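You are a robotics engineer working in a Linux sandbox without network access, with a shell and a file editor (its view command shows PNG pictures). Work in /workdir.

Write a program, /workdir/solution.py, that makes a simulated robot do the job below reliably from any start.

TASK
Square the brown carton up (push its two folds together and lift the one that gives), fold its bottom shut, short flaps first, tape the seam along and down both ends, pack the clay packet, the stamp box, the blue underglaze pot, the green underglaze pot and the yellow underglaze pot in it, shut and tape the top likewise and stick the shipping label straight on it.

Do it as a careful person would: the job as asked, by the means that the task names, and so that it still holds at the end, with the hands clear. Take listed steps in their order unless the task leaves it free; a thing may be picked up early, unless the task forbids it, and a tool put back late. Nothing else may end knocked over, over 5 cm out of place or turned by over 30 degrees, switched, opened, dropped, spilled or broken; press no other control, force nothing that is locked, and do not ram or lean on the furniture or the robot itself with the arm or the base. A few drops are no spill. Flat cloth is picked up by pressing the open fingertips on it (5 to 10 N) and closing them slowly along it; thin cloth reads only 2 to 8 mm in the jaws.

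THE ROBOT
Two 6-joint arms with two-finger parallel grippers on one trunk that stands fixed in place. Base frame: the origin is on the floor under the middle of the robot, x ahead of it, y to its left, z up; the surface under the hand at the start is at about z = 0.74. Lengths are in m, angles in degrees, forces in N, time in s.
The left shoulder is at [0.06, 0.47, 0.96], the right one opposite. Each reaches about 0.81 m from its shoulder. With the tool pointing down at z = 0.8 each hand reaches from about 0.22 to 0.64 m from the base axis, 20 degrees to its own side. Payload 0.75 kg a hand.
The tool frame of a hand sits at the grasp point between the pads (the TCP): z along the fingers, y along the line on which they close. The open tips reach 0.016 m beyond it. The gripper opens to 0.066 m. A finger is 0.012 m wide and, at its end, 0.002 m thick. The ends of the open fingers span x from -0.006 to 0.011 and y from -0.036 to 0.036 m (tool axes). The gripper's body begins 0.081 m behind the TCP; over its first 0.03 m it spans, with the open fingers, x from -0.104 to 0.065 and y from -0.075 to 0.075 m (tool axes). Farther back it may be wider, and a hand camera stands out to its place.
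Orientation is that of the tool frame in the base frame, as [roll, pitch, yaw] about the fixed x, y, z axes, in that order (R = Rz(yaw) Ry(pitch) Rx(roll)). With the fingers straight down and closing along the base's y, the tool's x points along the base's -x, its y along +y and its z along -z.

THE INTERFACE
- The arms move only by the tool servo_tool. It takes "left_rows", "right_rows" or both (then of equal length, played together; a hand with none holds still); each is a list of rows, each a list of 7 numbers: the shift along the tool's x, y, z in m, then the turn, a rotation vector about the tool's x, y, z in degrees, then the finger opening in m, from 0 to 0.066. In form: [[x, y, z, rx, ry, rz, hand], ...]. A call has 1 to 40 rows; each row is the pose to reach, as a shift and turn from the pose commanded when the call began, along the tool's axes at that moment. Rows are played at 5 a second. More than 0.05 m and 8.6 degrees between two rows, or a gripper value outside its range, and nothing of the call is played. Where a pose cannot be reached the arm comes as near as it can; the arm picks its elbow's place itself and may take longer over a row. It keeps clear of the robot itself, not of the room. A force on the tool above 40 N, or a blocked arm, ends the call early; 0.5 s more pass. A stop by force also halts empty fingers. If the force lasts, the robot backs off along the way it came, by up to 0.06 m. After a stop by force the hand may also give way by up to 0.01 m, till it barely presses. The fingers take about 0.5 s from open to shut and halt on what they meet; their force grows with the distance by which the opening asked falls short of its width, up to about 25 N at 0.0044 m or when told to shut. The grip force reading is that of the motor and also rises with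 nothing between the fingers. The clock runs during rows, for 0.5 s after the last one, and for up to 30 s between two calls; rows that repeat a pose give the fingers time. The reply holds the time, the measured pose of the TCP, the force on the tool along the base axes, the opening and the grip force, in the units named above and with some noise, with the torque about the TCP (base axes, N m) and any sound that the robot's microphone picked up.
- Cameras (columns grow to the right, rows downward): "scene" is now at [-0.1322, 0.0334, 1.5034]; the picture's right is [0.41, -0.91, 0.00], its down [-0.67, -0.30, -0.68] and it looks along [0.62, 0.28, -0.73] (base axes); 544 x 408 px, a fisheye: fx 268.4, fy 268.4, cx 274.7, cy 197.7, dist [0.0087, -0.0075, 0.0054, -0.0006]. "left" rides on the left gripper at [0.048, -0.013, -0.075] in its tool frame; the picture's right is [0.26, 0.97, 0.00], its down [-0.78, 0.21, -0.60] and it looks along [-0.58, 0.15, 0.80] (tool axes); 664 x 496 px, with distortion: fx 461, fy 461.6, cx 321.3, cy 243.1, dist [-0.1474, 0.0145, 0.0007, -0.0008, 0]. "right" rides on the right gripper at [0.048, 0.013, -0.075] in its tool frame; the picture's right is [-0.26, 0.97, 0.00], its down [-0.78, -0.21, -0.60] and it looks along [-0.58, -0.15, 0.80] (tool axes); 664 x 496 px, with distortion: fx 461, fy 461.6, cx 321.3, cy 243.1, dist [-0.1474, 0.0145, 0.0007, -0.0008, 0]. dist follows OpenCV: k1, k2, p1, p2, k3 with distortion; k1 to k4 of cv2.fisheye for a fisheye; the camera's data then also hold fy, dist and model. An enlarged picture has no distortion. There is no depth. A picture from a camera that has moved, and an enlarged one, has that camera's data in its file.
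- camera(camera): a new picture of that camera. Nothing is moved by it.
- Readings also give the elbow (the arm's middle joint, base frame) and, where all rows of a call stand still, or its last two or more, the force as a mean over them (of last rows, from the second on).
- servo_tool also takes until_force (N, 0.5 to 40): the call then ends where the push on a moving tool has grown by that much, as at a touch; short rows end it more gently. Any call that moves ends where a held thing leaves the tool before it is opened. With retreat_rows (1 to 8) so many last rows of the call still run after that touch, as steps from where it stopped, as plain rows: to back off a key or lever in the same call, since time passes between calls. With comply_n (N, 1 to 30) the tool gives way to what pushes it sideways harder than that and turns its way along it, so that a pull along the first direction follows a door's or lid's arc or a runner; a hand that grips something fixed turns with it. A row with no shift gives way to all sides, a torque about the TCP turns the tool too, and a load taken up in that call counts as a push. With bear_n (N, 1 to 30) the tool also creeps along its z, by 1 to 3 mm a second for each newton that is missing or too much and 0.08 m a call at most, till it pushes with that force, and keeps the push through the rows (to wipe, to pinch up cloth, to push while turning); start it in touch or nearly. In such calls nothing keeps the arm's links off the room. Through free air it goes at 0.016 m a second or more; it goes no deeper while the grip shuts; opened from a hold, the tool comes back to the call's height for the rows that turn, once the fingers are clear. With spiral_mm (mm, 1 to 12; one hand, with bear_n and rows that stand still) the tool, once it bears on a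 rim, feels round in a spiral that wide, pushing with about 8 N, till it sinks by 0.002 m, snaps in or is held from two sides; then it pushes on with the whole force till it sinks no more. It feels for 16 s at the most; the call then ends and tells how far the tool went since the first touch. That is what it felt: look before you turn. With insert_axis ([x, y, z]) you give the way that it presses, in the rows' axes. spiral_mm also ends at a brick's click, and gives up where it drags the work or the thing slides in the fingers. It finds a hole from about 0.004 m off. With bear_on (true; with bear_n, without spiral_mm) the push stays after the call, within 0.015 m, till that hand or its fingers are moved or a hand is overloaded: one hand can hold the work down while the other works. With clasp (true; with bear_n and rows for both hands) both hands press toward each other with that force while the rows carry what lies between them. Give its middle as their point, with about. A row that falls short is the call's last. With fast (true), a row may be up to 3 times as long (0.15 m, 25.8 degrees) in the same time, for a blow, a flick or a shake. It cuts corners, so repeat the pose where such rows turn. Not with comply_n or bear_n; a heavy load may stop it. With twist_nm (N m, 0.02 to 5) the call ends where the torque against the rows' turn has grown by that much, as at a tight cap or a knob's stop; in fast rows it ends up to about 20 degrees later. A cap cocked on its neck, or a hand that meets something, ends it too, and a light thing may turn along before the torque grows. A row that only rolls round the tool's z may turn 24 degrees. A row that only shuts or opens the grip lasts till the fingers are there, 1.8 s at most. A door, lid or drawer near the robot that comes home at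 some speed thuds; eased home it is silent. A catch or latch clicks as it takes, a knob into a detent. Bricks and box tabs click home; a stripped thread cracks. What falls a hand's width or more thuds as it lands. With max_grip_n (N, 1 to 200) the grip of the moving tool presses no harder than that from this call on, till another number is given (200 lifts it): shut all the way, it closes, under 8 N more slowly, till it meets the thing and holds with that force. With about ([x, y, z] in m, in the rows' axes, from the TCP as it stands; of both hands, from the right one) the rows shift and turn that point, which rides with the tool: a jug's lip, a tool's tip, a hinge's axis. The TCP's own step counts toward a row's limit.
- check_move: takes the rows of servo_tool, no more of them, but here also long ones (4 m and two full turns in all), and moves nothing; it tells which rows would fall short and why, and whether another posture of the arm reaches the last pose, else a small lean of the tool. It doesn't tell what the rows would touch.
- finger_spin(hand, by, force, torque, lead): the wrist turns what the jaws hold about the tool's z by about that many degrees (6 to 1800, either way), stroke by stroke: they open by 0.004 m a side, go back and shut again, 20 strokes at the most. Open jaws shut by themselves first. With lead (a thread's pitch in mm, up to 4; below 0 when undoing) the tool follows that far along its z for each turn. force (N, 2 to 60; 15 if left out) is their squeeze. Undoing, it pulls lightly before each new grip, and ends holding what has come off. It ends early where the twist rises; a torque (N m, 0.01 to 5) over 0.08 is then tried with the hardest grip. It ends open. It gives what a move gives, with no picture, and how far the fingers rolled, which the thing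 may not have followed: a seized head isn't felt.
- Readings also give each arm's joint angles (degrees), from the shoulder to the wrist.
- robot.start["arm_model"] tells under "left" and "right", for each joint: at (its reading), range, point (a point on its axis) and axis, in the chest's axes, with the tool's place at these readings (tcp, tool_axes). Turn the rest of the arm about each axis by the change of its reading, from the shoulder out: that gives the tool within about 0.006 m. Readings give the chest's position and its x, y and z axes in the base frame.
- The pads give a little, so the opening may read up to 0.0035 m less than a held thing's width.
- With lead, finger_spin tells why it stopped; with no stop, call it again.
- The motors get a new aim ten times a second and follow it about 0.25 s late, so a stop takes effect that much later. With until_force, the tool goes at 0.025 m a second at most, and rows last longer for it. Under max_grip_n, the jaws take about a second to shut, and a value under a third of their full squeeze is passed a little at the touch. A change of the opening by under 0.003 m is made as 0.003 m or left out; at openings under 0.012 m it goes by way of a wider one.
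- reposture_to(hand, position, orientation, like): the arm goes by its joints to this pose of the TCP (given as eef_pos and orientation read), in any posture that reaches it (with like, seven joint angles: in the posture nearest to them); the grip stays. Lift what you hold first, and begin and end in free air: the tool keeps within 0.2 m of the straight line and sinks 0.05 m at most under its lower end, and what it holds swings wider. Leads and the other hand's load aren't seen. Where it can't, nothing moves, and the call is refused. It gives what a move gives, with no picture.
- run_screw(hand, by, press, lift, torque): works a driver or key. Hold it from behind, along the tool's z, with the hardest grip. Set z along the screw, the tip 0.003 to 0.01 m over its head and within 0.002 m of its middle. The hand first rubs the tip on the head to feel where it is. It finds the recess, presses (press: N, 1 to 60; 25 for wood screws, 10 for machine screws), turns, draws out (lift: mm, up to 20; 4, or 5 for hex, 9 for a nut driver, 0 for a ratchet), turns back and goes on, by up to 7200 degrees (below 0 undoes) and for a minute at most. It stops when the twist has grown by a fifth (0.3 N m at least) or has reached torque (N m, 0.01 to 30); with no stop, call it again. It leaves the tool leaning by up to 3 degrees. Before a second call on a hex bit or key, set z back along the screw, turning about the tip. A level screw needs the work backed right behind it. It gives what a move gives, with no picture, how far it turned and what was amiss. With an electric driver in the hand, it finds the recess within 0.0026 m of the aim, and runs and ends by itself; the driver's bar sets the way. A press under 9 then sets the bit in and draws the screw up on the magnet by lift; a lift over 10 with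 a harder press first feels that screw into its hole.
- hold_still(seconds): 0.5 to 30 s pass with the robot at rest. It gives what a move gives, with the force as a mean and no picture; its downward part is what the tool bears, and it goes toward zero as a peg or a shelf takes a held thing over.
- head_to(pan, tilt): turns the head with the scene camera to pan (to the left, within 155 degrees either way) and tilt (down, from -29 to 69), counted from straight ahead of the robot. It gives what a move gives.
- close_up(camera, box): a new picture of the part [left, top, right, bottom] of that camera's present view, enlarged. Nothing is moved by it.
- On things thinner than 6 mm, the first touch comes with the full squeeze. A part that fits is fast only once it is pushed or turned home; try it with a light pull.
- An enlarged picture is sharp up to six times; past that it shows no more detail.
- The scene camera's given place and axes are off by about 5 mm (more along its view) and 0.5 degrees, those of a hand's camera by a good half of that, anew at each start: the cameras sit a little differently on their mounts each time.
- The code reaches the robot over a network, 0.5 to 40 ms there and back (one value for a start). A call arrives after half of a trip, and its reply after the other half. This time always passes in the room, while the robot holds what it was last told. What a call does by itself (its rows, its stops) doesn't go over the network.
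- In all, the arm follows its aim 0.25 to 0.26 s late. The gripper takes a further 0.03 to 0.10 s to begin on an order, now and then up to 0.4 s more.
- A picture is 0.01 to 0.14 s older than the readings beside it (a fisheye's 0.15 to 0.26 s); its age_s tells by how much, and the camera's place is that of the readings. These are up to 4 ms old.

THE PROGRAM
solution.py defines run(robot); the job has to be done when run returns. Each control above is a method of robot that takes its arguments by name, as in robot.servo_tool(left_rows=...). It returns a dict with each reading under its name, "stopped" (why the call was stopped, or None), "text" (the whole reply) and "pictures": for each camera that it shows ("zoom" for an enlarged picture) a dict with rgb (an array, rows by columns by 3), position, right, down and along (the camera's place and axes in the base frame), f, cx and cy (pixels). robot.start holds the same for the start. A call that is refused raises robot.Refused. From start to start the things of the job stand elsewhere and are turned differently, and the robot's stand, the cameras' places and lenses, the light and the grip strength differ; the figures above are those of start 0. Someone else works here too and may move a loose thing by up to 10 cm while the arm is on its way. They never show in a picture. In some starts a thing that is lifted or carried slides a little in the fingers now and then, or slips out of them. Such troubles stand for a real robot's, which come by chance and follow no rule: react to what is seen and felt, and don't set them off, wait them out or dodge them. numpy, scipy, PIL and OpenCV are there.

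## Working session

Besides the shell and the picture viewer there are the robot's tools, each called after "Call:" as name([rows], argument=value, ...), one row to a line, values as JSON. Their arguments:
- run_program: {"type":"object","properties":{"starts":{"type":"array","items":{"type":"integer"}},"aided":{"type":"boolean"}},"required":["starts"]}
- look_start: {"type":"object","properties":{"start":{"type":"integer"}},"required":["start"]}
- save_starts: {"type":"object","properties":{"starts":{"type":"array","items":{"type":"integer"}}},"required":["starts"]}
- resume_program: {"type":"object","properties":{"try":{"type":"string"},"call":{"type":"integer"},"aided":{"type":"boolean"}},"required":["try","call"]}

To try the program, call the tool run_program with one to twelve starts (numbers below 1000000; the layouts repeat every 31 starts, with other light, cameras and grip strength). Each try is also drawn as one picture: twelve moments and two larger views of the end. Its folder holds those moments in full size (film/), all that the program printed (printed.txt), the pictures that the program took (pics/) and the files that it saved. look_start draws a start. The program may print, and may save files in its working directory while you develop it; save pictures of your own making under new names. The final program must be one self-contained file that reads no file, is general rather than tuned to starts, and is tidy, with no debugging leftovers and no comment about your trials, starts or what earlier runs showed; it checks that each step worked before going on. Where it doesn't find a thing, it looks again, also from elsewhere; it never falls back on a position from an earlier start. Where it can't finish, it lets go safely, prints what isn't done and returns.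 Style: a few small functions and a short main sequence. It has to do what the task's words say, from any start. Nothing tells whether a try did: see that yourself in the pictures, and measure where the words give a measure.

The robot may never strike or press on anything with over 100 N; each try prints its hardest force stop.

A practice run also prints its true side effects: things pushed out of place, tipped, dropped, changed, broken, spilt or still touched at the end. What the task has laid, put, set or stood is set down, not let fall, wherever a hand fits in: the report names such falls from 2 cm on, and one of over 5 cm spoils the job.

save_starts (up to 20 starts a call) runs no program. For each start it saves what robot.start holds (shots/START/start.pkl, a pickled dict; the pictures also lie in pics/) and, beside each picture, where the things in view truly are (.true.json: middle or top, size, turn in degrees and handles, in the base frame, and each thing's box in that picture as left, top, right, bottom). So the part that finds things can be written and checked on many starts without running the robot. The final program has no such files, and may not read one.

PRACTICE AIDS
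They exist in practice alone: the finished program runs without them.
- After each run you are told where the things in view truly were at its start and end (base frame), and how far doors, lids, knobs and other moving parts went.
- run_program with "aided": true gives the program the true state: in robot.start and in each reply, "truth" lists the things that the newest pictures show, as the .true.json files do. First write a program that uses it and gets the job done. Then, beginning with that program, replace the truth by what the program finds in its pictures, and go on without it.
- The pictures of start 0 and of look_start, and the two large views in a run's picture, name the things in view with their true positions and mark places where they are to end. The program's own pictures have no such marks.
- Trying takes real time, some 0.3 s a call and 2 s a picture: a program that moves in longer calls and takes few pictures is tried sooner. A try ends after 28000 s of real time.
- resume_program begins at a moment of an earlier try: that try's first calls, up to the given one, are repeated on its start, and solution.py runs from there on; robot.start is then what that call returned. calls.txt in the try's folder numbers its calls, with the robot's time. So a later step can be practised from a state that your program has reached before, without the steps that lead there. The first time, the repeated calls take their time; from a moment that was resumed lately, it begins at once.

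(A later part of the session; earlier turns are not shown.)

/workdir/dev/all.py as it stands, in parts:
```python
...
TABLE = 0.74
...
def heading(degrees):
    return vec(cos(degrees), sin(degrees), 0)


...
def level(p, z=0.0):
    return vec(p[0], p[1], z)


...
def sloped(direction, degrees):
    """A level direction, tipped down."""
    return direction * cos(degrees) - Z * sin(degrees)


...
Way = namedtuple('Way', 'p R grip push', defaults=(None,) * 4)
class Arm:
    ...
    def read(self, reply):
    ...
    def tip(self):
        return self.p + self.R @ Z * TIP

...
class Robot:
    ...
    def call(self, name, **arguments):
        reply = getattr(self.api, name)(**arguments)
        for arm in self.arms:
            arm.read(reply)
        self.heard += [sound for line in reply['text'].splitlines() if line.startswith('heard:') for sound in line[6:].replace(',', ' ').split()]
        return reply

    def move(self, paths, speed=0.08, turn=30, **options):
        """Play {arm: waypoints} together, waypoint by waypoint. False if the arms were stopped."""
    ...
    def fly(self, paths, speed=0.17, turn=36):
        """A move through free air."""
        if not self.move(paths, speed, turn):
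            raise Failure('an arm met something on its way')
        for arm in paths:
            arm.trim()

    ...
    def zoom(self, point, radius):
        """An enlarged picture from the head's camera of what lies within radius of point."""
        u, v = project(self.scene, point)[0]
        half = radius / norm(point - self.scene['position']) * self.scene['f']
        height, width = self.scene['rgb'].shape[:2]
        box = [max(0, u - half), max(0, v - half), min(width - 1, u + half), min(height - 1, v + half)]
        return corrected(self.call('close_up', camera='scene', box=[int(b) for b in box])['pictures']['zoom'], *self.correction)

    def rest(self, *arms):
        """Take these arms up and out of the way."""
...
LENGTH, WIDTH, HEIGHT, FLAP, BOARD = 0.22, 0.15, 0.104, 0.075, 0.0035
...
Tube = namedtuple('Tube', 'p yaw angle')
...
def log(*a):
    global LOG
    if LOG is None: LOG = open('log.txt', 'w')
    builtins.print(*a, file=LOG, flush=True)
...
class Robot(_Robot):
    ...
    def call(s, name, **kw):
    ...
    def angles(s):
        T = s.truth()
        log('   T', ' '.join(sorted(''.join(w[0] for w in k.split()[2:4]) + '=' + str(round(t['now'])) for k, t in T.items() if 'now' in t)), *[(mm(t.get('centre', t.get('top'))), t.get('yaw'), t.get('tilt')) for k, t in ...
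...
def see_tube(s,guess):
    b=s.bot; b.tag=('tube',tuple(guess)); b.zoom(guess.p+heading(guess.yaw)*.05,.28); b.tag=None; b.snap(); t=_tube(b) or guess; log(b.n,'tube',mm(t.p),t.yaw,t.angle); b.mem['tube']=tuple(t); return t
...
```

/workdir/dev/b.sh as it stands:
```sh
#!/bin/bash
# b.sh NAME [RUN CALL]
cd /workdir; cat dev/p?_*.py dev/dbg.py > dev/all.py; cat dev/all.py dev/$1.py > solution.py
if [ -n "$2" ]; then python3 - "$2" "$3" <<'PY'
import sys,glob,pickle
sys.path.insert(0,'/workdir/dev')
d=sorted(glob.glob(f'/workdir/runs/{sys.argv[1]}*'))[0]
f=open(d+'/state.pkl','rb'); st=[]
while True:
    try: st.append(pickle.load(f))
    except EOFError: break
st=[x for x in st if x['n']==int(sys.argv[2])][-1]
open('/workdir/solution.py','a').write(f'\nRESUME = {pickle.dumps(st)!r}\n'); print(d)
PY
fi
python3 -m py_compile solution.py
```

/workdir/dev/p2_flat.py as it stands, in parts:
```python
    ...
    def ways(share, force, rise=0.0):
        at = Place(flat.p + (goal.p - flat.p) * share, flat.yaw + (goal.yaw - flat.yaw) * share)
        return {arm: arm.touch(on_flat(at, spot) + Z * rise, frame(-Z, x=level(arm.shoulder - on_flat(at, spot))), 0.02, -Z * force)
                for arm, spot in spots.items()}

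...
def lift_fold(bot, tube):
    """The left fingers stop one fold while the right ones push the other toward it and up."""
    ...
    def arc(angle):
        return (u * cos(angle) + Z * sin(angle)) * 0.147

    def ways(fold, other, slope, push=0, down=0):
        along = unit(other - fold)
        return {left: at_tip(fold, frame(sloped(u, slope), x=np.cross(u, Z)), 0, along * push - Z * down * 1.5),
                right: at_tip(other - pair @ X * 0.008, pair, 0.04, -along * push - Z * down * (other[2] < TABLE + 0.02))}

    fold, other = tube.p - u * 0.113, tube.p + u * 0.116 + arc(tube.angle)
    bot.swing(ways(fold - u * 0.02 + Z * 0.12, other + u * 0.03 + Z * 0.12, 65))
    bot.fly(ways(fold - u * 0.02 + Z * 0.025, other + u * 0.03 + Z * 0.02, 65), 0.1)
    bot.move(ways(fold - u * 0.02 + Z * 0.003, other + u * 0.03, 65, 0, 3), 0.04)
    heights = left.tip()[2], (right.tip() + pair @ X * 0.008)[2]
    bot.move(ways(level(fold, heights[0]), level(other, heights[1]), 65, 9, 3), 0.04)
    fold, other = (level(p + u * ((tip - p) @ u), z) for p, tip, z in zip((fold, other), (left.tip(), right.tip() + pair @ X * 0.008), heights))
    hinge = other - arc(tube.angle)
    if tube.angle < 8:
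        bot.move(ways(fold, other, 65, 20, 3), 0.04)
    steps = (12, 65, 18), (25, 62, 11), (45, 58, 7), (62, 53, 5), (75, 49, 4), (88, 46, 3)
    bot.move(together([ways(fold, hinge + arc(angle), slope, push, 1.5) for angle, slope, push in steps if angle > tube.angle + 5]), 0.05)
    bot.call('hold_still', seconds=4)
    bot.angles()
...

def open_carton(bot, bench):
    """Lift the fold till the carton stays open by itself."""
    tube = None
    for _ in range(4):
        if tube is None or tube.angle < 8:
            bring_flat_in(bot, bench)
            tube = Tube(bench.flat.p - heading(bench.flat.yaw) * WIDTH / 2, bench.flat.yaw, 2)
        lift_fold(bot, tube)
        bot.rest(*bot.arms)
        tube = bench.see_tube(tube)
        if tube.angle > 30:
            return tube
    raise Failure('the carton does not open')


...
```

Call:
run_program(starts=[7,12,3,10], aided=true)

```text
start 7: the program ran to its end; ended at 346 s after 173 calls; force stops 0; side effects: carton left bottom is still touched; picture: runs/069_start7/film.png
truly, at the start (base frame, m): brown carton middle [0.389, -0.075, 0.742], turned -76.0 degrees; clay packet middle [0.453, 0.282, 0.759], turned 64.0 degrees; brown carton inside top [0.341, -0.086, 0.818], turned -76.0 degrees; stamp box middle [0.468, 0.152, 0.756], turned 127.0 degrees; blue underglaze pot middle [0.366, 0.25, 0.763], turned 90.0 degrees; green underglaze pot middle [0.338, 0.158, 0.763], turned 139.0 degrees; yellow underglaze pot middle [0.325, 0.318, 0.763], turned -26.0 degrees; shipping label middle [0.59, 0.271, 0.815], turned -68.0 degrees; brown carton left bottom flap middle [0.294, -0.061, 0.748], turned to 0.0 degrees (shut 90.0, open 0.0); brown carton left wall middle [0.381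, -0.04, 0.748], turned to 2.0 degrees (shut 90.0, open 0.0); brown carton front bottom flap middle [0.298, -0.097, 0.742], turned to 0.0 degrees (shut 90.0, open 0.0); brown carton left top flap middle [0.468, -0.019, 0.748], turned to 0.0 degrees (shut 90.0, open 0.0); brown carton back wall middle [0.424, -0.22, 0.751], turned to 178.0 degrees (shut 90.0, open 0.0); brown carton back bottom flap middle [0.333, -0.242, 0.751], turned to 0.0 degrees (shut 90.0, open 0.0); brown carton front top flap middle [0.48, -0.053, 0.742], turned to 0.0 degrees (shut 90.0, open 0.0); brown carton back top flap middle [0.515, -0.198, 0.751], turned to 0.0 degrees (shut 90.0, open 0.0)
truly, at the end (base frame, m): brown carton middle [0.289, 0.088, 0.822], turned 49.0 degrees; clay packet middle [0.27, 0.45, 0.759], turned 88.0 degrees; stamp box middle [0.374, 0.45, 0.756], turned 88.0 degrees; blue underglaze pot middle [0.333, 0.538, 0.763], turned 86.0 degrees; green underglaze pot middle [0.393, 0.539, 0.763], turned 139.0 degrees; yellow underglaze pot middle [0.274, 0.54, 0.763], turned -26.0 degrees; shipping label middle [0.59, 0.271, 0.815], turned -68.0 degrees; brown carton right bottom flap middle [0.337, 0.287, 0.828], turned to 0.2 degrees (shut 90.0, open 0.0); brown carton back bottom flap middle [0.304, 0.265, 0.805], turned to 0.1 degrees (shut 90.0, open 0.0); middle mould piece middle [0.5, 0.578, 0.779], turned -85.0 degrees; red tape gun middle [0.489, -0.423, 0.769], turned 1.0 degrees; brown carton right wall middle [0.402, 0.231, 0.801], turned to 16.3 degrees (shut 90.0, open 0.0); middle mould piece middle [0.435, 0.663, 0.779], turned -98.0 degrees; brown carton front bottom flap middle [0.221, 0.146, 0.85], turned to -1.3 degrees (shut 90.0, open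 0.0); pressure block middle [0.545, 0.665, 0.775], turned -86.0 degrees; red wedge middle [0.425, 0.786, 0.797], turned -90.0 degrees
truly, parts that move: brown carton left bottom flap turns from 90 (shut) to 0 (open) degrees: 0 at the start, 0 to 12.8 on the way, 2.3 at the end; brown carton left wall turns from 90 (shut) to 0 (open) degrees: 2 at the start, 2 to 88.6 on the way, 16.3 at the end; brown carton front bottom flap turns from 90 (shut) to 0 (open) degrees: 0 at the start, -12.7 to 0 on the way, -1.3 at the end; brown carton left top flap turns from 90 (shut) to 0 (open) degrees: 0 at the start, -1.3 to 0 on the way, -0.2 at the end; brown carton back wall turns from 90 (shut) to 0 (open) degrees: 178 at the start, 91.5 to 178 on the way, 163.7 at the end; brown carton back bottom flap turns from 90 (shut) to 0 (open) degrees: 0 at the start, -12.7 to 13.3 on the way, 0.1 at the end; brown carton front top flap turns from 90 (shut) to 0 (open) degrees: 0 at the start, 0 to 2.7 on the way, 0.5 at the end; brown carton back top flap turns from 90 (shut) to 0 (open) degrees: 0 at the start, -0.6 to 2 on the way, 2 at the end

start 12: the program ran to its end; ended at 246 s after 139 calls; force stops 0; side effects: carton on the floor; picture: runs/069_start12/film.png
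truly, at the start (base frame, m): brown carton middle [0.484, -0.243, 0.742], turned -64.0 degrees; clay packet middle [0.481, 0.167, 0.759], turned 13.0 degrees; brown carton inside top [0.439, -0.265, 0.818], turned -64.0 degrees; stamp box middle [0.433, 0.038, 0.756], turned 73.0 degrees; blue underglaze pot middle [0.4, 0.151, 0.763], turned 177.0 degrees; green underglaze pot middle [0.613, 0.151, 0.763], turned 28.0 degrees; yellow underglaze pot middle [0.489, -0.061, 0.763], turned -2.0 degrees; shipping label middle [0.582, 0.003, 0.815], turned -91.0 degrees; brown carton left bottom flap middle [0.388, -0.251, 0.748], turned to 0.0 degrees (shut 90.0, open 0.0); brown carton front bottom flap middle [0.4, -0.284, 0.742], turned to 0.0 degrees (shut 90.0, open 0.0); brown carton left wall middle [0.469, -0.211, 0.748], turned to 2.0 degrees (shut 90.0, open 0.0); brown carton back bottom flap middle [0.465, -0.419, 0.751], turned to 0.0 degrees (shut 90.0, open 0.0); brown carton back wall middle [0.549, -0.378, 0.751], turned to 178.0 degrees (shut 90.0, open 0.0); brown carton left top flap middle [0.55, -0.172, 0.748], turned to 0.0 degrees (shut 90.0, open 0.0); brown carton front top flap middle [0.568, -0.202, 0.742], turned to 0.0 degrees (shut 90.0, open 0.0); label feeder middle [0.608, 0.002, 0.777], turned -91.0 degrees
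truly, at the end (base frame, m): clay packet middle [0.361, 0.541, 0.759], turned 96.0 degrees; stamp box middle [0.457, 0.541, 0.756], turned 96.0 degrees; blue underglaze pot middle [0.272, 0.54, 0.763], turned 177.0 degrees; green underglaze pot middle [0.438, 0.363, 0.763], turned 30.0 degrees; yellow underglaze pot middle [0.277, 0.452, 0.763], turned -1.0 degrees; shipping label middle [0.582, 0.003, 0.815], turned -91.0 degrees; middle mould piece middle [0.535, 0.513, 0.779], turned -98.0 degrees; red wedge middle [0.525, 0.636, 0.797], turned -90.0 degrees; middle mould piece middle [0.6, 0.428, 0.779], turned -85.0 degrees; slip funnel middle [0.525, 0.687, 0.769], turned -90.0 degrees
truly, parts that move: brown carton left bottom flap turns from 90 (shut) to 0 (open) degrees: 0 at the start, 0 to 1.1 on the way, 1.1 at the end; brown carton front bottom flap turns from 90 (shut) to 0 (open) degrees: 0 at the start, -0.7 to 0.1 on the way, -0.7 at the end; brown carton left wall turns from 90 (shut) to 0 (open) degrees: 2 at the start, 2 to 2 on the way, 2 at the end; brown carton back bottom flap turns from 90 (shut) to 0 (open) degrees: 0 at the start, 0 to 1.9 on the way, 0.5 at the end; brown carton back wall turns from 90 (shut) to 0 (open) degrees: 178 at the start, 178 to 178 on the way, 178 at the end; brown carton left top flap turns from 90 (shut) to 0 (open) degrees: 0 at the start, 0 to 0.1 on the way, 0.1 at the end; brown carton front top flap turns from 90 (shut) to 0 (open) degrees: 0 at the start, 0 to 0.2 on the way, 0.2 at the end; brown carton back top flap turns from 90 (shut) to 0 (open) degrees: 0 at the start, 0 to 0.1 on the way, 0.1 at the end

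start 3: the program ran to its end; ended at 223 s after 122 calls; force stops 0; side effects: none; picture: runs/069_start3/film.png
truly, at the start (base frame, m): clay packet middle [0.554, 0.242, 0.759], turned -22.0 degrees; brown carton inside top [0.351, -0.183, 0.818], turned -11.0 degrees; stamp box middle [0.425, 0.062, 0.756], turned -95.0 degrees; blue underglaze pot middle [0.548, 0.125, 0.763], turned 167.0 degrees; green underglaze pot middle [0.381, 0.168, 0.763], turned 168.0 degrees; yellow underglaze pot middle [0.31, 0.076, 0.763], turned -85.0 degrees; shipping label middle [0.629, 0.1, 0.815], turned -88.0 degrees; brown carton left wall middle [0.326, -0.127, 0.748], turned to 2.0 degrees (shut 90.0, open 0.0); brown carton left bottom flap middle [0.309, -0.216, 0.748], turned to 0.0 degrees (shut 90.0, open 0.0); brown carton front bottom flap middle [0.343, -0.226, 0.742], turned to 0.0 degrees (shut 90.0, open 0.0); brown carton back wall middle [0.508, -0.163, 0.751], turned to 178.0 degrees (shut 90.0, open 0.0); brown carton left top flap middle [0.344, -0.039, 0.748], turned to 0.0 degrees (shut 90.0, open 0.0); brown carton front top flap middle [0.379, -0.042, 0.742], turned to 0.0 degrees (shut 90.0, open 0.0); brown carton back bottom flap middle [0.49, -0.255, 0.751], turned to 0.0 degrees (shut 90.0, open 0.0); brown carton back top flap middle [0.526, -0.071, 0.751], turned to 0.0 degrees (shut 90.0, open 0.0); label feeder middle [0.655, 0.101, 0.777], turned -88.0 degrees
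truly, at the end (base frame, m): brown carton middle [0.337, -0.055, 0.742], turned -68.0 degrees; clay packet middle [0.412, 0.54, 0.759], turned -88.0 degrees; brown carton inside top [0.291, -0.074, 0.818], turned -68.0 degrees; stamp box middle [0.271, 0.451, 0.756], turned -87.0 degrees; blue underglaze pot middle [0.352, 0.453, 0.763], turned 170.0 degrees; green underglaze pot middle [0.273, 0.537, 0.763], turned 170.0 degrees; yellow underglaze pot middle [0.335, 0.538, 0.763], turned -85.0 degrees; shipping label middle [0.629, 0.1, 0.815], turned -88.0 degrees; middle mould piece middle [0.434, 0.614, 0.779], turned -99.0 degrees; middle mould piece middle [0.5, 0.528, 0.779], turned -85.0 degrees; brown carton back bottom flap middle [0.303, -0.22, 0.799], turned to -0.4 degrees (shut 90.0, open 0.0); brown carton right bottom flap middle [0.321, -0.257, 0.769], turned to 0.3 degrees (shut 90.0, open 0.0); red tape gun middle [0.529, -0.521, 0.769], turned 10.0 degrees; red wedge middle [0.425, 0.736, 0.797], turned -90.0 degrees; brown carton back wall middle [0.39, -0.185, 0.799], turned to 159.1 degrees (shut 90.0, open 0.0); brown carton right wall middle [0.405, -0.223, 0.769], turned to 20.9 degrees (shut 90.0, open 0.0)
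truly, parts that move: brown carton left wall turns from 90 (shut) to 0 (open) degrees: 2 at the start, 2 to 90.8 on the way, 24.7 at the end; brown carton left bottom flap turns from 90 (shut) to 0 (open) degrees: 0 at the start, 0 to 0.3 on the way, 0.2 at the end; brown carton front bottom flap turns from 90 (shut) to 0 (open) degrees: 0 at the start, 0 to 0.2 on the way, 0.2 at the end; brown carton back wall turns from 90 (shut) to 0 (open) degrees: 178 at the start, 89.2 to 178 on the way, 159.1 at the end; brown carton left top flap turns from 90 (shut) to 0 (open) degrees: 0 at the start, -1.3 to 0.4 on the way, -1.3 at the end; brown carton front top flap turns from 90 (shut) to 0 (open) degrees: 0 at the start, 0 to 2.7 on the way, 2.1 at the end; brown carton back bottom flap turns from 90 (shut) to 0 (open) degrees: 0 at the start, -17 to 11.8 on the way, -0.4 at the end; brown carton back top flap turns from 90 (shut) to 0 (open) degrees: 0 at the start, -0.7 to 0 on the way, -0.7 at the end

start 10: the program ran to its end; ended at 179 s after 105 calls; force stops 0; side effects: none; picture: runs/069_start10/film.png
truly, at the start (base frame, m): brown carton middle [0.422, -0.139, 0.742], turned -128.0 degrees; clay packet middle [0.365, 0.276, 0.759], turned 114.0 degrees; brown carton inside top [0.383, -0.109, 0.818], turned -128.0 degrees; stamp box middle [0.312, 0.163, 0.756], turned 78.0 degrees; blue underglaze pot middle [0.515, 0.279, 0.763], turned 109.0 degrees; green underglaze pot middle [0.315, 0.089, 0.763], turned 162.0 degrees; yellow underglaze pot middle [0.276, 0.25, 0.763], turned 6.0 degrees; shipping label middle [0.546, 0.134, 0.815], turned -116.0 degrees; brown carton left bottom flap middle [0.373, -0.056, 0.748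], turned to 0.0 degrees (shut 90.0, open 0.0); brown carton front bottom flap middle [0.348, -0.081, 0.742], turned to 0.0 degrees (shut 90.0, open 0.0); brown carton left wall middle [0.444, -0.111, 0.748], turned to 2.0 degrees (shut 90.0, open 0.0); brown carton back bottom flap middle [0.256, -0.2, 0.751], turned to 0.0 degrees (shut 90.0, open 0.0); brown carton back wall middle [0.33, -0.257, 0.751], turned to 178.0 degrees (shut 90.0, open 0.0); brown carton left top flap middle [0.515, -0.167, 0.748], turned to 0.0 degrees (shut 90.0, open 0.0); brown carton front top flap middle [0.496, -0.197, 0.742], turned to 0.0 degrees (shut 90.0, open 0.0); label feeder middle [0.569, 0.122, 0.777], turned -116.0 degrees
truly, at the end (base frame, m): brown carton middle [0.345, -0.048, 0.742], turned -91.0 degrees; clay packet middle [0.275, 0.451, 0.759], turned 93.0 degrees; brown carton inside top [0.295, -0.047, 0.818], turned -91.0 degrees; stamp box middle [0.375, 0.45, 0.756], turned 93.0 degrees; blue underglaze pot middle [0.455, 0.451, 0.763], turned 94.0 degrees; green underglaze pot middle [0.335, 0.54, 0.763], turned 162.0 degrees; yellow underglaze pot middle [0.276, 0.541, 0.763], turned 5.0 degrees; shipping label middle [0.546, 0.134, 0.815], turned -116.0 degrees; middle mould piece middle [0.45, 0.528, 0.779], turned -85.0 degrees; middle mould piece middle [0.385, 0.613, 0.779], turned -98.0 degrees; red tape gun middle [0.45, -0.504, 0.769], turned -13.0 degrees; brown carton right bottom flap middle [0.251, -0.215, 0.79], turned to 0.1 degrees (shut 90.0, open 0.0); brown carton right wall middle [0.341, -0.217, 0.79], turned to 39.7 degrees (shut 90.0, open 0.0); brown carton back bottom flap middle [0.249, -0.161, 0.841], turned to 0.2 degrees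 (shut 90.0, open 0.0); brown carton back wall middle [0.342, -0.163, 0.841], turned to 140.3 degrees (shut 90.0, open 0.0); pressure block middle [0.495, 0.615, 0.775], turned -86.0 degrees
truly, parts that move: brown carton left bottom flap turns from 90 (shut) to 0 (open) degrees: 0 at the start, 0 to 0.3 on the way, 0.3 at the end; brown carton front bottom flap turns from 90 (shut) to 0 (open) degrees: 0 at the start, 0 to 0.2 on the way, 0.1 at the end; brown carton left wall turns from 90 (shut) to 0 (open) degrees: 2 at the start, 2 to 89.3 on the way, 39.7 at the end; brown carton back bottom flap turns from 90 (shut) to 0 (open) degrees: 0 at the start, 0 to 0.2 on the way, 0.2 at the end; brown carton back wall turns from 90 (shut) to 0 (open) degrees: 178 at the start, 90.7 to 178 on the way, 140.3 at the end; brown carton left top flap turns from 90 (shut) to 0 (open) degrees: 0 at the start, 0 to 0 on the way, 0 at the end; brown carton front top flap turns from 90 (shut) to 0 (open) degrees: 0 at the start, 0 to 0 on the way, 0 at the end; brown carton back top flap turns from 90 (shut) to 0 (open) degrees: 0 at the start, 0 to 0 on the way, 0 at the end
```

```bash
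cd /workdir && cat > dev/l.sh <<'E'
#!/bin/bash
# l.sh RUN [start ...] : logs from the line matching $F on
r=$1; shift; for d in /workdir/runs/$r*; do s=${d##*start}; if [ $# = 0 ] || [[ " $* " == *" $s "* ]]; then echo "== ${d##*/}"; cat $d/log.txt | sed -n "/${F:-.}/,\$p" | grep -v "${V:-^   seen\|^   grip\|^   down}" | sed 's/ [a-z][bt]=-\?0\b//g; s/(the readings.*//; s/; the commanded pose.*//; s/np.float64//g' | if [ -n "$Q" ]; then cat; else sed 's/ q[-0-9,]*//g'; fi | cut -c1-${W:-200} | head -${N:-200}; tail -5 $d/printed.txt; fi; done
E
N=26 dev/l.sh 069
```

```text
== 069_start10
69 parked ('st', '-1,2') ('cl', '-1,1') ('ye', '-2,1') ('bl', '0,1') ('gr', '0,3')
75 flat 42,-73,0 -128
82 flat 10,3,0 -90
   T bw=91 lw=89 ('345,-49,743', -91.0, 1) ('295,-48,820', -91.0, None)
95 tube 345,-48,740 -91.0 39.69999999999999
   pinch R p202,-103,865 e-54,1,-14 r0,0,0 f0,1,2 w66 |
   T bw=140 lw=40 ('345,-48,742', -91.0, 0) ('295,-47,818', -91.0, None)
   T bw=140 lw=40 ('345,-48,742', -91.0, 0) ('295,-47,818', -91.0, None)
105 box 344,-106,927 -1 skew 0 
FAILURE a pose is out of reach [('main', 1386), ('square_up', 825), ('pinch_short_flaps', 796), ('swing', 268)]
== 069_start12
   ! 81 stopped in row 3 (left hand): the force on the tool changed by as much as was asked
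81 L p275,451,778 e0,0,0 r0,0,0 f-1,0,4 w39 |
85 parked ('st', '-5,1') ('cl', '-9,1') ('ye', '-4,-1') ('bl', '0,2') ('gr', '-5,-2')
91 flat 128,-182,0 -64
98 flat 14,-15,0 -35
105 flat 10,3,0 -81
112 flat 6,-3,0 -90
   T bw=178 fb=-1 lb=1 lw=2 ('373,-55,742', -101.0, 0) ('324,-46,818', -101.0, None)
125 tube 373,-55,740 -101.0 2.0
126 flat -30,-4,0 -100
   ! 129 heard: thud, thud
FAILURE the carton is not to be seen [('main', 1384), ('open_carton', 740), ('bring_flat_in', 687), ('see_flat', 628), ('find', 315)]
== 069_start3
   ! 74 stopped in row 3 (left hand): the force on the tool changed by as much as was asked
74 L p356,450,779 e0,0,0 r0,0,0 f1,-1,4 w39 |
78 parked ('st', '3,2') ('cl', '4,3') ('ye', '1,6') ('bl', '4,0') ('gr', '2,7')
84 flat 54,-18,0 -11
91 flat 6,-1,0 -80
98 flat 9,-2,0 -89
   T bw=89 lw=91 ('389,-57,743', -94.0, 1) ('340,-55,820', -94.0, None)
111 tube 392,-54,740 -93.0 40.80000000000001
   ! 114 stopped in row 12 (right hand): the held thing left the tool
114 R p302,-109,879 e0,0,0 r0,0,0 f0,0,-3 w10 |
   pinch R p304,-106,884 e3,0,3 r0,0,0 f0,-1,-1 w3 |
   T bb=-17 bt=-1 bw=178 ft=3 lw=2 ('398,-24,800', -97.0, 28) ('390,-23,891', -97.0, None)
   T bb=-7 bt=-1 bw=166 ft=1 lw=14 ('230,-92,842', -55.0, 44) ('245,-82,932', -55.0, None)
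122 box 364,-120,927 22 skew 0 
FAILURE a pose is out of reach [('main', 1386), ('square_up', 825), ('pinch_short_flaps', 796), ('swing', 268)]
== 069_start7
80 parked ('st', '2,2') ('cl', '4,2') ('ye', '2,3') ('bl', '3,5') ('gr', '3,4')
86 flat 35,-75,0 -76
93 flat 7,-12,0 -89
   T bw=178 lw=2 ('366,-29,742', -82.0, 0) ('317,-36,818', -82.0, None)
106 tube 366,-29,740 -82.0 2.0
107 flat 4,-35,0 -83
114 flat 6,-5,0 -90
   T bw=92 lw=89 ('375,0,743', -89.0, 1) ('326,-2,820', -89.0, None)
127 tube 374,0,740 -89.0 39.19999999999999
   ! 130 stopped in row 12 (right hand): the held thing left the tool
130 R p288,-61,875 e0,0,0 r0,0,0 f-1,0,-2 w11 |
   pinch R p288,-60,880 e2,0,2 r0,0,0 f1,1,-3 w4 |
   T bb=-13 bt=-1 bw=178 ft=3 lw=2 ('389,31,803', -90.0, 29) ('384,31,894', -90.0, None)
   T bb=-5 bt=-1 bw=172 ft=1 lw=8 ('235,-92,843', -52.0, 49) ('256,-77,931', -52.0, None)
   no walls ['brown carton', 'brown carton right bottom flap', 'brown carton left bottom flap', 'brown carton right wall']
138 box 390,-60,927 132 skew -51 
   pinched L p317,33,971 e-1,0,-6 r0,0,0 f-2,1,0 w8 | R p463,-153,975 e1,0,-2 r0,0,0 f0,0,2 w0 |
   T bw=178 fb=-2 ft=1 lb=2 lt=-1 lw=2 rw=2 ('355,5,873', -12.0, 102)
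   T bw=178 fb=-13 lb=13 lt=-1 lw=2 rw=2 ('397,31,894', 51.0, 119)
   T bw=178 fb=-13 lb=13 lt=-1 lw=2 ('397,32,893', 51.0, 119) ('326,89,900', 51.0, None)
   T bw=178 fb=-2 ft=1 lb=2 lt=-1 lw=2 ('350,9,879', 47.0, 103) ('288,68,910', 47.0, None)
149 box 326,147,927 49 skew 96 
   pinched L p389,236,974 e0,-1,-2 r0,0,0 f2,-1,1 w0 | R p262,55,973 e-1,-2,-4 r-1,0,0 f-2,-4,-1 w0 |
   T bw=164 fb=-1 ft=1 lb=2 lw=16 rw=16 ('286,88,823', 50.0, 163)
   T bt=2 bw=164 fb=-1 lb=2 lw=16 rw=16 ('286,88,823', 50.0, 163)
157 box 328,147,927 49 skew 96 
```

```bash
cd /workdir && ls runs/069_start3/film runs/069_start3/pics | tr '\n' ' '; sed -n 108,118p runs/069_start3/calls.txt | cut -c1-200; python3 - <<'E'
import glob,cv2,numpy as np
fs=sorted(glob.glob('runs/069_start3/film/*.png'))[-3:]+sorted(glob.glob('runs/069_start3/pics/*zoom.png'))[-2:]+sorted(glob.glob('runs/069_start10/pics/*zoom.png'))[-1:]
ims=[cv2.resize(cv2.imread(f),(560,460)) for f in fs]
cv2.imwrite('tmp/m.png',np.vstack([np.hstack(ims[:3]),np.hstack(ims[3:])]))
E
```

```text
runs/069_start3/film: 00_0s.png 01_12s.png 02_29s.png 03_46s.png 04_69s.png 05_88s.png 06_104s.png 07_126s.png 08_150s.png 09_184s.png 10_211s.png 11_223s.png  runs/069_start3/pics: 000_left.json 000_left.png 000_right.json 000_right.png 000_scene.json 000_scene.png 005_scene.json 005_scene.png 006_zoom.json 006_zoom.png 007_zoom.json 007_zoom.png 008_zoom.json 008_zoom.png 009_zoom.json 009_zoom.png 013_left.json 013_left.png 029_left.json 029_left.png 044_left.json 044_left.png 050_zoom.json 050_zoom.png 054_left.json 054_left.png 069_left.json 069_left.png 084_left.json 084_left.png 099_zoom.json 099_zoom.png 100_zoom.json 100_zoom.png 101_zoom.json 101_zoom.png 102_zoom.json 102_zoom.png 103_zoom.json 103_zoom.png 104_zoom.json 104_zoom.png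 114_zoom.json 114_zoom.png 122_zoom.json 122_zoom.png 137_zoom.json 137_zoom.png 138_scene.json 138_scene.png 150_zoom.json 150_zoom.png 151_scene.json 151_scene.png 108 194.3 s servo_tool
109 198.2 s servo_tool
110 198.2 s close_up
111 198.3 s camera
112 202.1 s servo_tool
113 203.6 s servo_tool
114 206.5 s servo_tool
115 207.6 s servo_tool
116 211.4 s servo_tool
117 215.4 s servo_tool
118 216.6 s servo_tool
```

View /workdir/tmp/m.png

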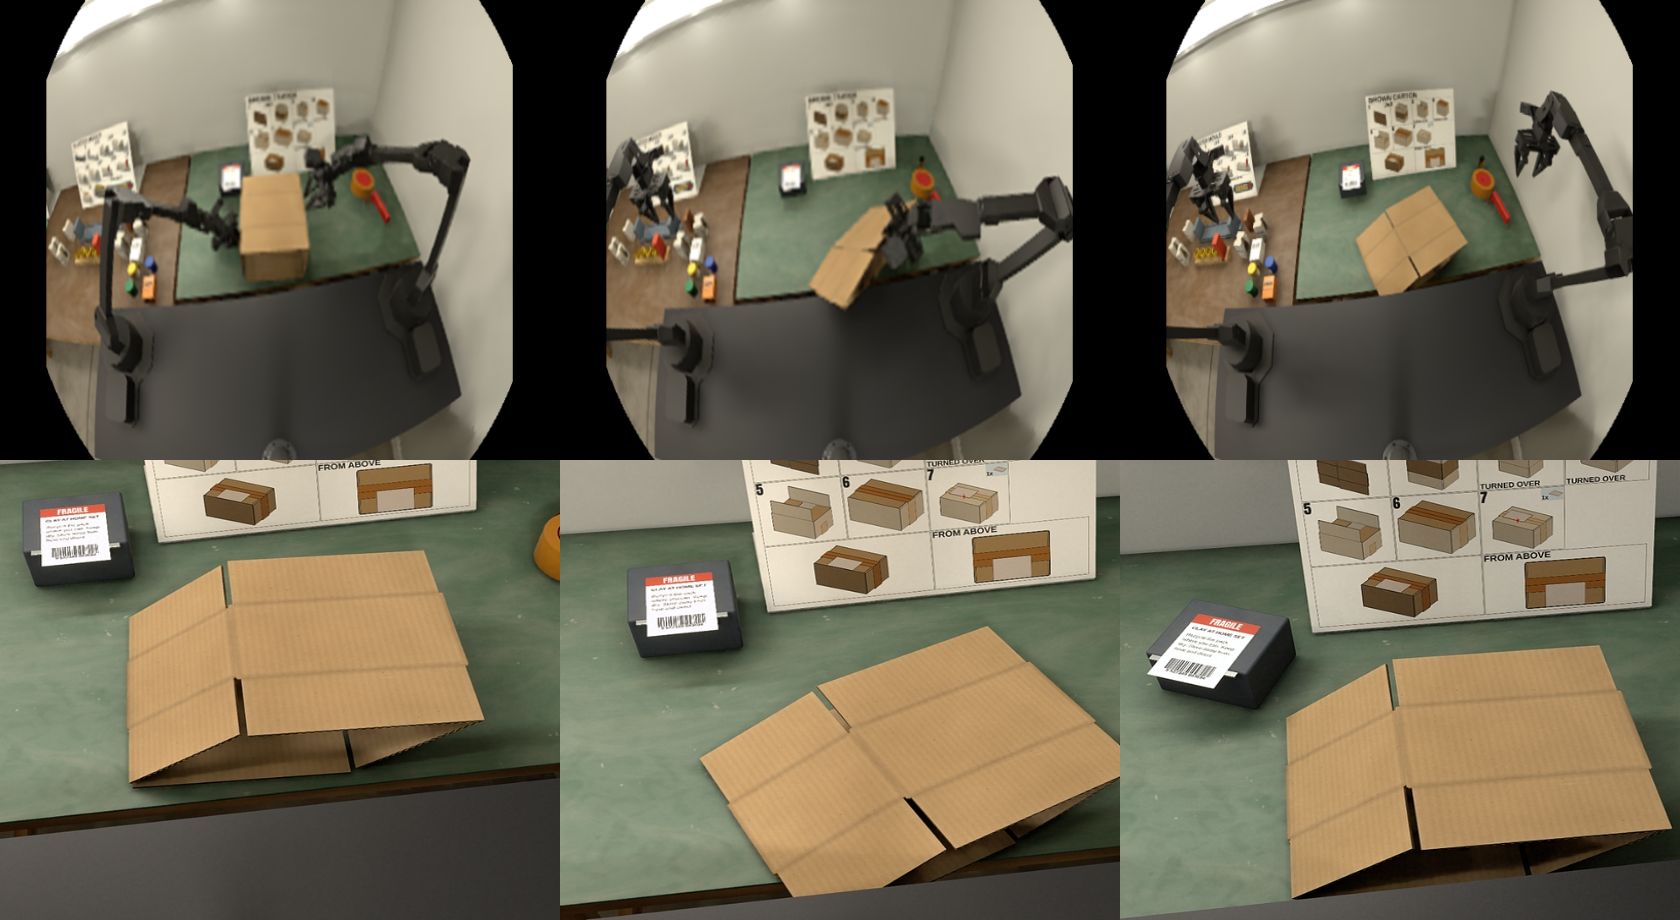

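```bash
cd /workdir
python3 - <<'E'
p='dev/p2_flat.py'; s=open(p).read()
a=s.index("    bot.move(ways(level(fold, heights[0])"); b=s.index("def open_carton")
s=s[:a]+'''    log('   down', left, right); bot.angles()
    bot.move(ways(level(fold, heights[0]), level(other, heights[1]), 65, 9, 3), 0.04)
    log('   touch', left, right); bot.angles()
    fold, other = (level(p + u * ((tip - p) @ u), z) for p, tip, z in zip((fold, other), (left.tip(), right.tip() + pair @ X * 0.008), heights))
    hinge = other - arc(tube.angle)
    if tube.angle < 8:
        bot.move(ways(fold, other, 65, 20, 3), 0.04)
        log('   push', left, right); bot.angles(); bot.zoom(other, .05); bot.zoom(fold, .05)
    steps = (6, 65, 20), (12, 65, 18), (25, 62, 11), (45, 58, 7), (62, 53, 5), (80, 47, 4)
    for angle, slope, push in steps:
        if angle > tube.angle + 3:
            bot.move(ways(fold, hinge + arc(angle), slope, push, 1.5), 0.05)
            log('  ', angle, left, right); bot.angles()

    def tipped(tilt, wall, slope, push):
        return ways(fold + u * LENGTH - sloped(u, tilt) * LENGTH, hinge + arc(wall), slope, push)

    for pose in ((8, 80, 47, 3), (20, 78, 50, 3), (35, 76, 54, 3), (50, 74, 58, 4), (61, 74, 60, 5), (63, 74, 60, 10)):
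        bot.move(tipped(*pose), 0.06)
        log('  ', pose, left, right); bot.angles()
    bot.zoom(tube.p + Z * .1, .22)
    bot.call('hold_still', seconds=6)
    for pose in ((55, 74, 60, 0), (35, 76, 54, 0), (15, 82, 50, 0), (0, 88, 46, 0)):
        bot.move(tipped(*pose), 0.06)
        log('  ', pose, left, right); bot.angles()
    bot.fly(ways(fold - u * 0.05 + Z * 0.005, hinge + arc(88) + u * 0.04, 46), 0.08)
    bot.fly({arm: Way(arm.goal.p + Z * 0.12 + u * -0.03 * arm.sign) for arm in bot.arms})


'''+s[b:]
s=s.replace("** 0","").replace("- Z * down * (other[2] < TABLE + 0.02))}","- Z * down * (other[2] < TABLE + 0.02))}")
open(p,'w').write(s)
E
cat > dev/e19.py <<'E'
def main(b):
    L,R=b.arms; b.quiet=True; B=b.bench
    tube=Tube(B.flat.p-heading(B.flat.yaw)*WIDTH/2,B.flat.yaw,2)
    lift_fold(b,tube); b.rest(L,R); B.see_tube(tube)
E
dev/b.sh e19 069_start7 93
```

```text
/workdir/runs/069_start7
```

Call:
resume_program(try="069_start7", call=93, aided=true)

```text
start 7: the program ran to its end; ended at 189 s after 31 calls; force stops 0; side effects: none; picture: runs/070_start7/film.png
truly, at the start (base frame, m): brown carton middle [0.389, -0.075, 0.742], turned -76.0 degrees; clay packet middle [0.453, 0.282, 0.759], turned 64.0 degrees; brown carton inside top [0.341, -0.086, 0.818], turned -76.0 degrees; stamp box middle [0.468, 0.152, 0.756], turned 127.0 degrees; blue underglaze pot middle [0.366, 0.25, 0.763], turned 90.0 degrees; green underglaze pot middle [0.338, 0.158, 0.763], turned 139.0 degrees; yellow underglaze pot middle [0.325, 0.318, 0.763], turned -26.0 degrees; shipping label middle [0.59, 0.271, 0.815], turned -68.0 degrees; brown carton left bottom flap middle [0.294, -0.061, 0.748], turned to 0.0 degrees (shut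 90.0, open 0.0); brown carton left wall middle [0.381, -0.04, 0.748], turned to 2.0 degrees (shut 90.0, open 0.0); brown carton front bottom flap middle [0.298, -0.097, 0.742], turned to 0.0 degrees (shut 90.0, open 0.0); brown carton left top flap middle [0.468, -0.019, 0.748], turned to 0.0 degrees (shut 90.0, open 0.0); brown carton back wall middle [0.424, -0.22, 0.751], turned to 178.0 degrees (shut 90.0, open 0.0); brown carton back bottom flap middle [0.333, -0.242, 0.751], turned to 0.0 degrees (shut 90.0, open 0.0); brown carton front top flap middle [0.48, -0.053, 0.742], turned to 0.0 degrees (shut 90.0, open 0.0); brown carton back top flap middle [0.515, -0.198, 0.751], turned to 0.0 degrees (shut 90.0, open 0.0)
truly, at the end (base frame, m): brown carton middle [0.366, -0.033, 0.742], turned -81.0 degrees; clay packet middle [0.27, 0.45, 0.759], turned 88.0 degrees; brown carton inside top [0.317, -0.041, 0.818], turned -81.0 degrees; stamp box middle [0.374, 0.45, 0.756], turned 88.0 degrees; blue underglaze pot middle [0.333, 0.538, 0.763], turned 86.0 degrees; green underglaze pot middle [0.393, 0.539, 0.763], turned 139.0 degrees; yellow underglaze pot middle [0.274, 0.54, 0.763], turned -26.0 degrees; shipping label middle [0.59, 0.271, 0.815], turned -68.0 degrees; middle mould piece middle [0.5, 0.578, 0.779], turned -85.0 degrees; red tape gun middle [0.489, -0.423, 0.769], turned 1.0 degrees; middle mould piece middle [0.435, 0.663, 0.779], turned -98.0 degrees; brown carton right bottom flap middle [0.304, -0.23, 0.744], turned to -0.0 degrees (shut 90.0, open 0.0); brown carton back bottom flap middle [0.295, -0.196, 0.751], turned to 0.4 degrees (shut 90.0, open 0.0); brown carton right wall middle [0.393, -0.216, 0.744], turned to 2.0 degrees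 (shut 90.0, open 0.0); pressure block middle [0.545, 0.665, 0.775], turned -86.0 degrees; red wedge middle [0.425, 0.786, 0.797], turned -90.0 degrees
truly, parts that move: brown carton left bottom flap turns from 90 (shut) to 0 (open) degrees: 0 at the start, 0 to 0.4 on the way, 0.3 at the end; brown carton left wall turns from 90 (shut) to 0 (open) degrees: 2 at the start, 2 to 2 on the way, 2 at the end; brown carton front bottom flap turns from 90 (shut) to 0 (open) degrees: 0 at the start, 0 to 0 on the way, 0 at the end; brown carton left top flap turns from 90 (shut) to 0 (open) degrees: 0 at the start, 0 to 0 on the way, 0 at the end; brown carton back wall turns from 90 (shut) to 0 (open) degrees: 178 at the start, 178 to 178 on the way, 178 at the end; brown carton back bottom flap turns from 90 (shut) to 0 (open) degrees: 0 at the start, 0 to 0.5 on the way, 0.4 at the end; brown carton front top flap turns from 90 (shut) to 0 (open) degrees: 0 at the start, 0 to 0 on the way, 0 at the end; brown carton back top flap turns from 90 (shut) to 0 (open) degrees: 0 at the start, 0 to 0 on the way, 0 at the end
```

```bash
cd /workdir && V=xxx dev/l.sh 070 | sed "s/) ('.*None)/)/" | paste -sd' ' | sed 's/ *T bw/ T bw/g; s/)    /)\n/g'
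```

```text
== 070_start7    down L p373,130,758 e-3,0,1 r0,0,0 f-7,8,17 w0 | R p385,-306,762 e0,0,-1 r0,0,0 f-2,-1,2 w40 | T bw=178 lw=2 ('377,-5,742', -89.0, 0)
touch L p379,116,758 e2,6,0 r0,1,1 f-7,18,12 w0 | R p384,-274,762 e0,1,0 r0,0,0 f-4,-11,7 w40 | T bw=178 lw=2 ('378,-2,743', -89.0, 1)
push L p379,116,759 e3,0,0 r0,0,0 f1,18,4 w0 | R p387,-273,762 e3,1,0 r0,0,-1 f-3,-19,4 w40 | T bw=178 lw=2 ('379,-2,743', -88.0, 1)
6 L p353,85,763 e-23,-31,5 r-1,-1,-4 f0,0,-2 w0 | R p367,-240,774 e-17,33,2 r1,0,5 f3,2,-4 w40 | T bw=178 lw=2 ('365,-33,745', -81.0, 1)
12 L p357,88,764 e-19,-28,5 r-1,-1,-4 f-1,0,-3 w0 | R p368,-240,789 e-16,31,2 r1,0,5 f3,3,-3 w40 | T bw=178 lw=2 ('366,-33,742', -81.0, 0)
25 L p369,97,763 e-8,-19,5 r-1,-1,-2 f3,-3,-3 w0 | R p373,-240,819 e-11,20,0 r0,0,3 f-2,0,-3 w40 | T bw=178 lw=2 ('366,-33,742', -81.0, 0)
45 L p372,105,762 e-4,-12,5 r-1,-1,-1 f0,-1,1 w0 | R p377,-222,859 e-6,9,-1 r0,0,1 f0,0,-3 w40 | T bw=178 lw=2 ('366,-33,742', -81.0, 0)
62 L p374,111,758 e-2,-8,2 r-1,0,-1 f0,-1,1 w0 | R p377,-190,884 e-6,6,-2 r0,0,1 f2,0,-3 w40 | T bw=178 lw=2 ('366,-33,742', -81.0, 0)
80 L p375,114,757 e-1,-6,2 r0,0,-1 f0,0,1 w0 | R p377,-150,898 e-5,3,-3 r0,0,1 f-4,-2,0 w40 | T bw=178 lw=2 ('366,-33,742', -81.0, 0)
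(8, 80, 47, 3) L p375,113,786 e-1,-5,0 r0,0,0 f3,-3,-4 w0 | R p378,-149,898 e-4,3,-3 r0,0,1 f-4,-3,0 w40 | T bw=178 lw=2 ('366,-33,742', -81.0, 0)
(20, 78, 50, 3) L p375,102,830 e-1,-4,-1 r0,0,0 f0,0,-4 w0 | R p378,-153,897 e-4,5,-3 r0,0,1 f4,2,-2 w40 | T bw=178 lw=2 ('366,-33,742', -81.0, 0)
(35, 76, 54, 3) L p374,76,880 e-3,-3,-2 r0,0,0 f0,1,-3 w0 | R p379,-158,897 e-3,5,-2 r0,0,1 f4,4,-2 w40 | T bw=178 lw=2 ('366,-33,742', -81.0, 0)
(50, 74, 58, 4) L p374,36,924 e-4,-4,-2 r0,0,0 f-4,5,0 w0 | R p378,-160,898 e-4,8,1 r0,0,1 f4,3,-2 w40 | T bw=178 lw=2 ('366,-33,742', -81.0, 0)
(61, 74, 60, 5) L p372,0,946 e-7,-4,-4 r0,0,-1 f-4,6,0 w0 | R p378,-160,900 e-4,8,2 r0,0,1 f3,2,-2 w40 | T bw=178 lw=2 ('366,-33,742', -81.0, 0)
(63, 74, 60, 10) L p362,-14,946 e-16,-11,-7 r0,0,-2 f-3,6,-1 w0 | R p375,-156,902 e-7,12,5 r1,-1,2 f3,1,-3 w40 | T bw=178 lw=2 ('366,-33,742', -81.0, 0)
(55, 74, 60, 0) L p381,26,932 e2,2,-6 r1,0,0 f5,-6,0 w0 | R p382,-167,900 e0,0,3 r0,-1,0 f1,2,-1 w40 | T bw=178 lw=2 ('366,-33,742', -81.0, 0)
(35, 76, 54, 0) L p379,81,878 e2,2,-4 r0,0,0 f5,-4,-3 w0 | R p383,-165,899 e1,-2,0 r0,-1,0 f-3,-3,0 w40 | T bw=178 lw=2 ('366,-33,742', -81.0, 0)
(15, 82, 50, 0) L p378,112,813 e2,0,0 r0,0,0 f1,-1,2 w0 | R p382,-150,901 e1,-2,-1 r-1,0,0 f-4,-3,0 w40 | T bw=178 lw=2 ('366,-33,742', -81.0, 0)
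(0, 88, 46, 0) L p378,121,755 e2,0,0 r0,0,0 f1,-1,2 w0 | R p382,-135,902 e1,-3,-1 r-1,0,0 f-3,-4,1 w40 | T bw=178 lw=2 ('366,-33,742', -81.0, 0) 124 tube 366,-33,740 -81.0 2.0
```

```bash
cd /workdir && python3 dev/m.py 070 3 520 zoom; for r in 009 010 011 012 013 014 015 016 017 018; do echo "== $r"; ls runs/$r*/*.py 2>/dev/null; done | head -5; ls runs/018*; cat runs/018*/log.txt | sed 's/ [a-z][bt]=-\?0\b//g; s/ q[-0-9,]*//g' | cut -c1-170 | head -30
```

```text
/workdir/runs/070_start7 6
== 009
runs/009_start22/solution.py
== 010
runs/010_start22/solution.py
== 011
calls.txt
film
film.png
log.txt
pics
printed.txt
solution.py
state.pkl
('pair', 70) ('pair', 48) 760,760 L p432,76,761 e3,7,0 r1,0,1 f-5,18,7 w40 | R p428,-309,760 e-1,1,-1 r0,0,0 f-2,-11,6 w40 |
20 [(10, -8, 2.0, 3), (14, -12, 2.0, 3), (18, -17, 2.0, 3), (22, -20, 2.0, 3), (26, -24, 9.7, 0)] L p431,76,762 e2,0,2 r0,0,0 f1,24,6 w40 | R p429,-306,780 e0,3,-1 r-1,0,
('shut', 70) ('pair', 48) 757,760 L p432,76,757 e1,1,0 r0,0,0 f-6,17,9 w0 | R p429,-307,760 e-2,4,-1 r0,0,1 f-1,-10,7 w40 |
31 [(10, -9, 2.0, 3), (14, -12, 7.5, 1)] L p432,76,758 e3,0,0 r0,0,0 f4,11,2 w0 | R p428,-306,778 e-1,1,-2 r-1,0,0 f2,-12,-5 w40 |
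('pair', 70) ('shut', 70) 760,757 L p433,62,761 e1,7,0 r1,1,1 f-9,20,10 w41 | R p430,-321,755 e-2,3,-2 r0,0,1 f-6,-10,3 w0 |
51 [(10, -9, 2.0, 2), (14, -13, 2.0, 2), (18, -18, 2.0, 2), (22, -21, 2.0, 2), (26, -24, 9.7, 1)] L p432,64,761 e3,2,1 r0,0,1 f1,24,0 w40 | R p427,-319,774 e-2,2,-4 r-1,0
('shut', 70) ('shut', 70) 757,758 L p423,60,758 e-4,-1,0 r0,0,0 f-7,15,8 w0 | R p424,-322,756 e-4,5,-1 r0,0,1 f-6,-11,7 w0 |
   ! 71 stopped in row 4 (right hand): the arm was blocked; the commanded pose is now the measured one
71 R p436,-323,768 e0,0,0 r0,0,0 f-2,0,2 w0 |
71 [(10, -9, 2.0, 3), (14, -15, 2.0, 3), (18, -18, 2.0, 3), (22, -22, 2.0, 3), (26, 0, 5.0, 0)] L p426,58,757 e-3,-2,0 r1,0,-1 f2,-2,-1 w0 | R p436,-323,768 e0,0,0 r0,0,0
('shut', 60) ('pair', 54) 757,760 L p431,59,758 e-3,-3,0 r0,0,-1 f-6,13,7 w0 | R p434,-324,759 e0,1,-1 r0,0,0 f0,-11,10 w40 |
82 [(10, -9, 2.0, 3), (14, -12, 8.6, 0)] L p432,59,758 e3,0,0 r0,0,0 f5,10,1 w0 | R p427,-323,777 e-2,1,-4 r0,0,0 f3,-12,-3 w40 |
('shut', 76) ('shut', 76) 757,757 L p435,59,757 e0,2,0 r1,0,0 f-9,17,10 w0 | R p433,-324,757 e-2,3,0 r0,0,0 f-5,-10,6 w0 |
   ! 101 stopped in row 2 (left hand): the arm was blocked; the commanded pose is now the measured one
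101 L p431,60,757 e0,0,0 r0,0,0 f2,-3,-1 w0 | R p429,-322,757 e0,0,0 r0,0,0 f0,0,0 w0 |
101 [(10, -9, 2.0, 3), (14, -14, 2.0, 3), (18, -17, 2.0, 3), (22, -23, 2.0, 3), (26, 0, 2.0, 0)] L p431,60,757 e0,0,0 r0,0,0 f2,-3,-1 w0 | R p429,-322,757 e0,0,0 r0,0,0 f
```

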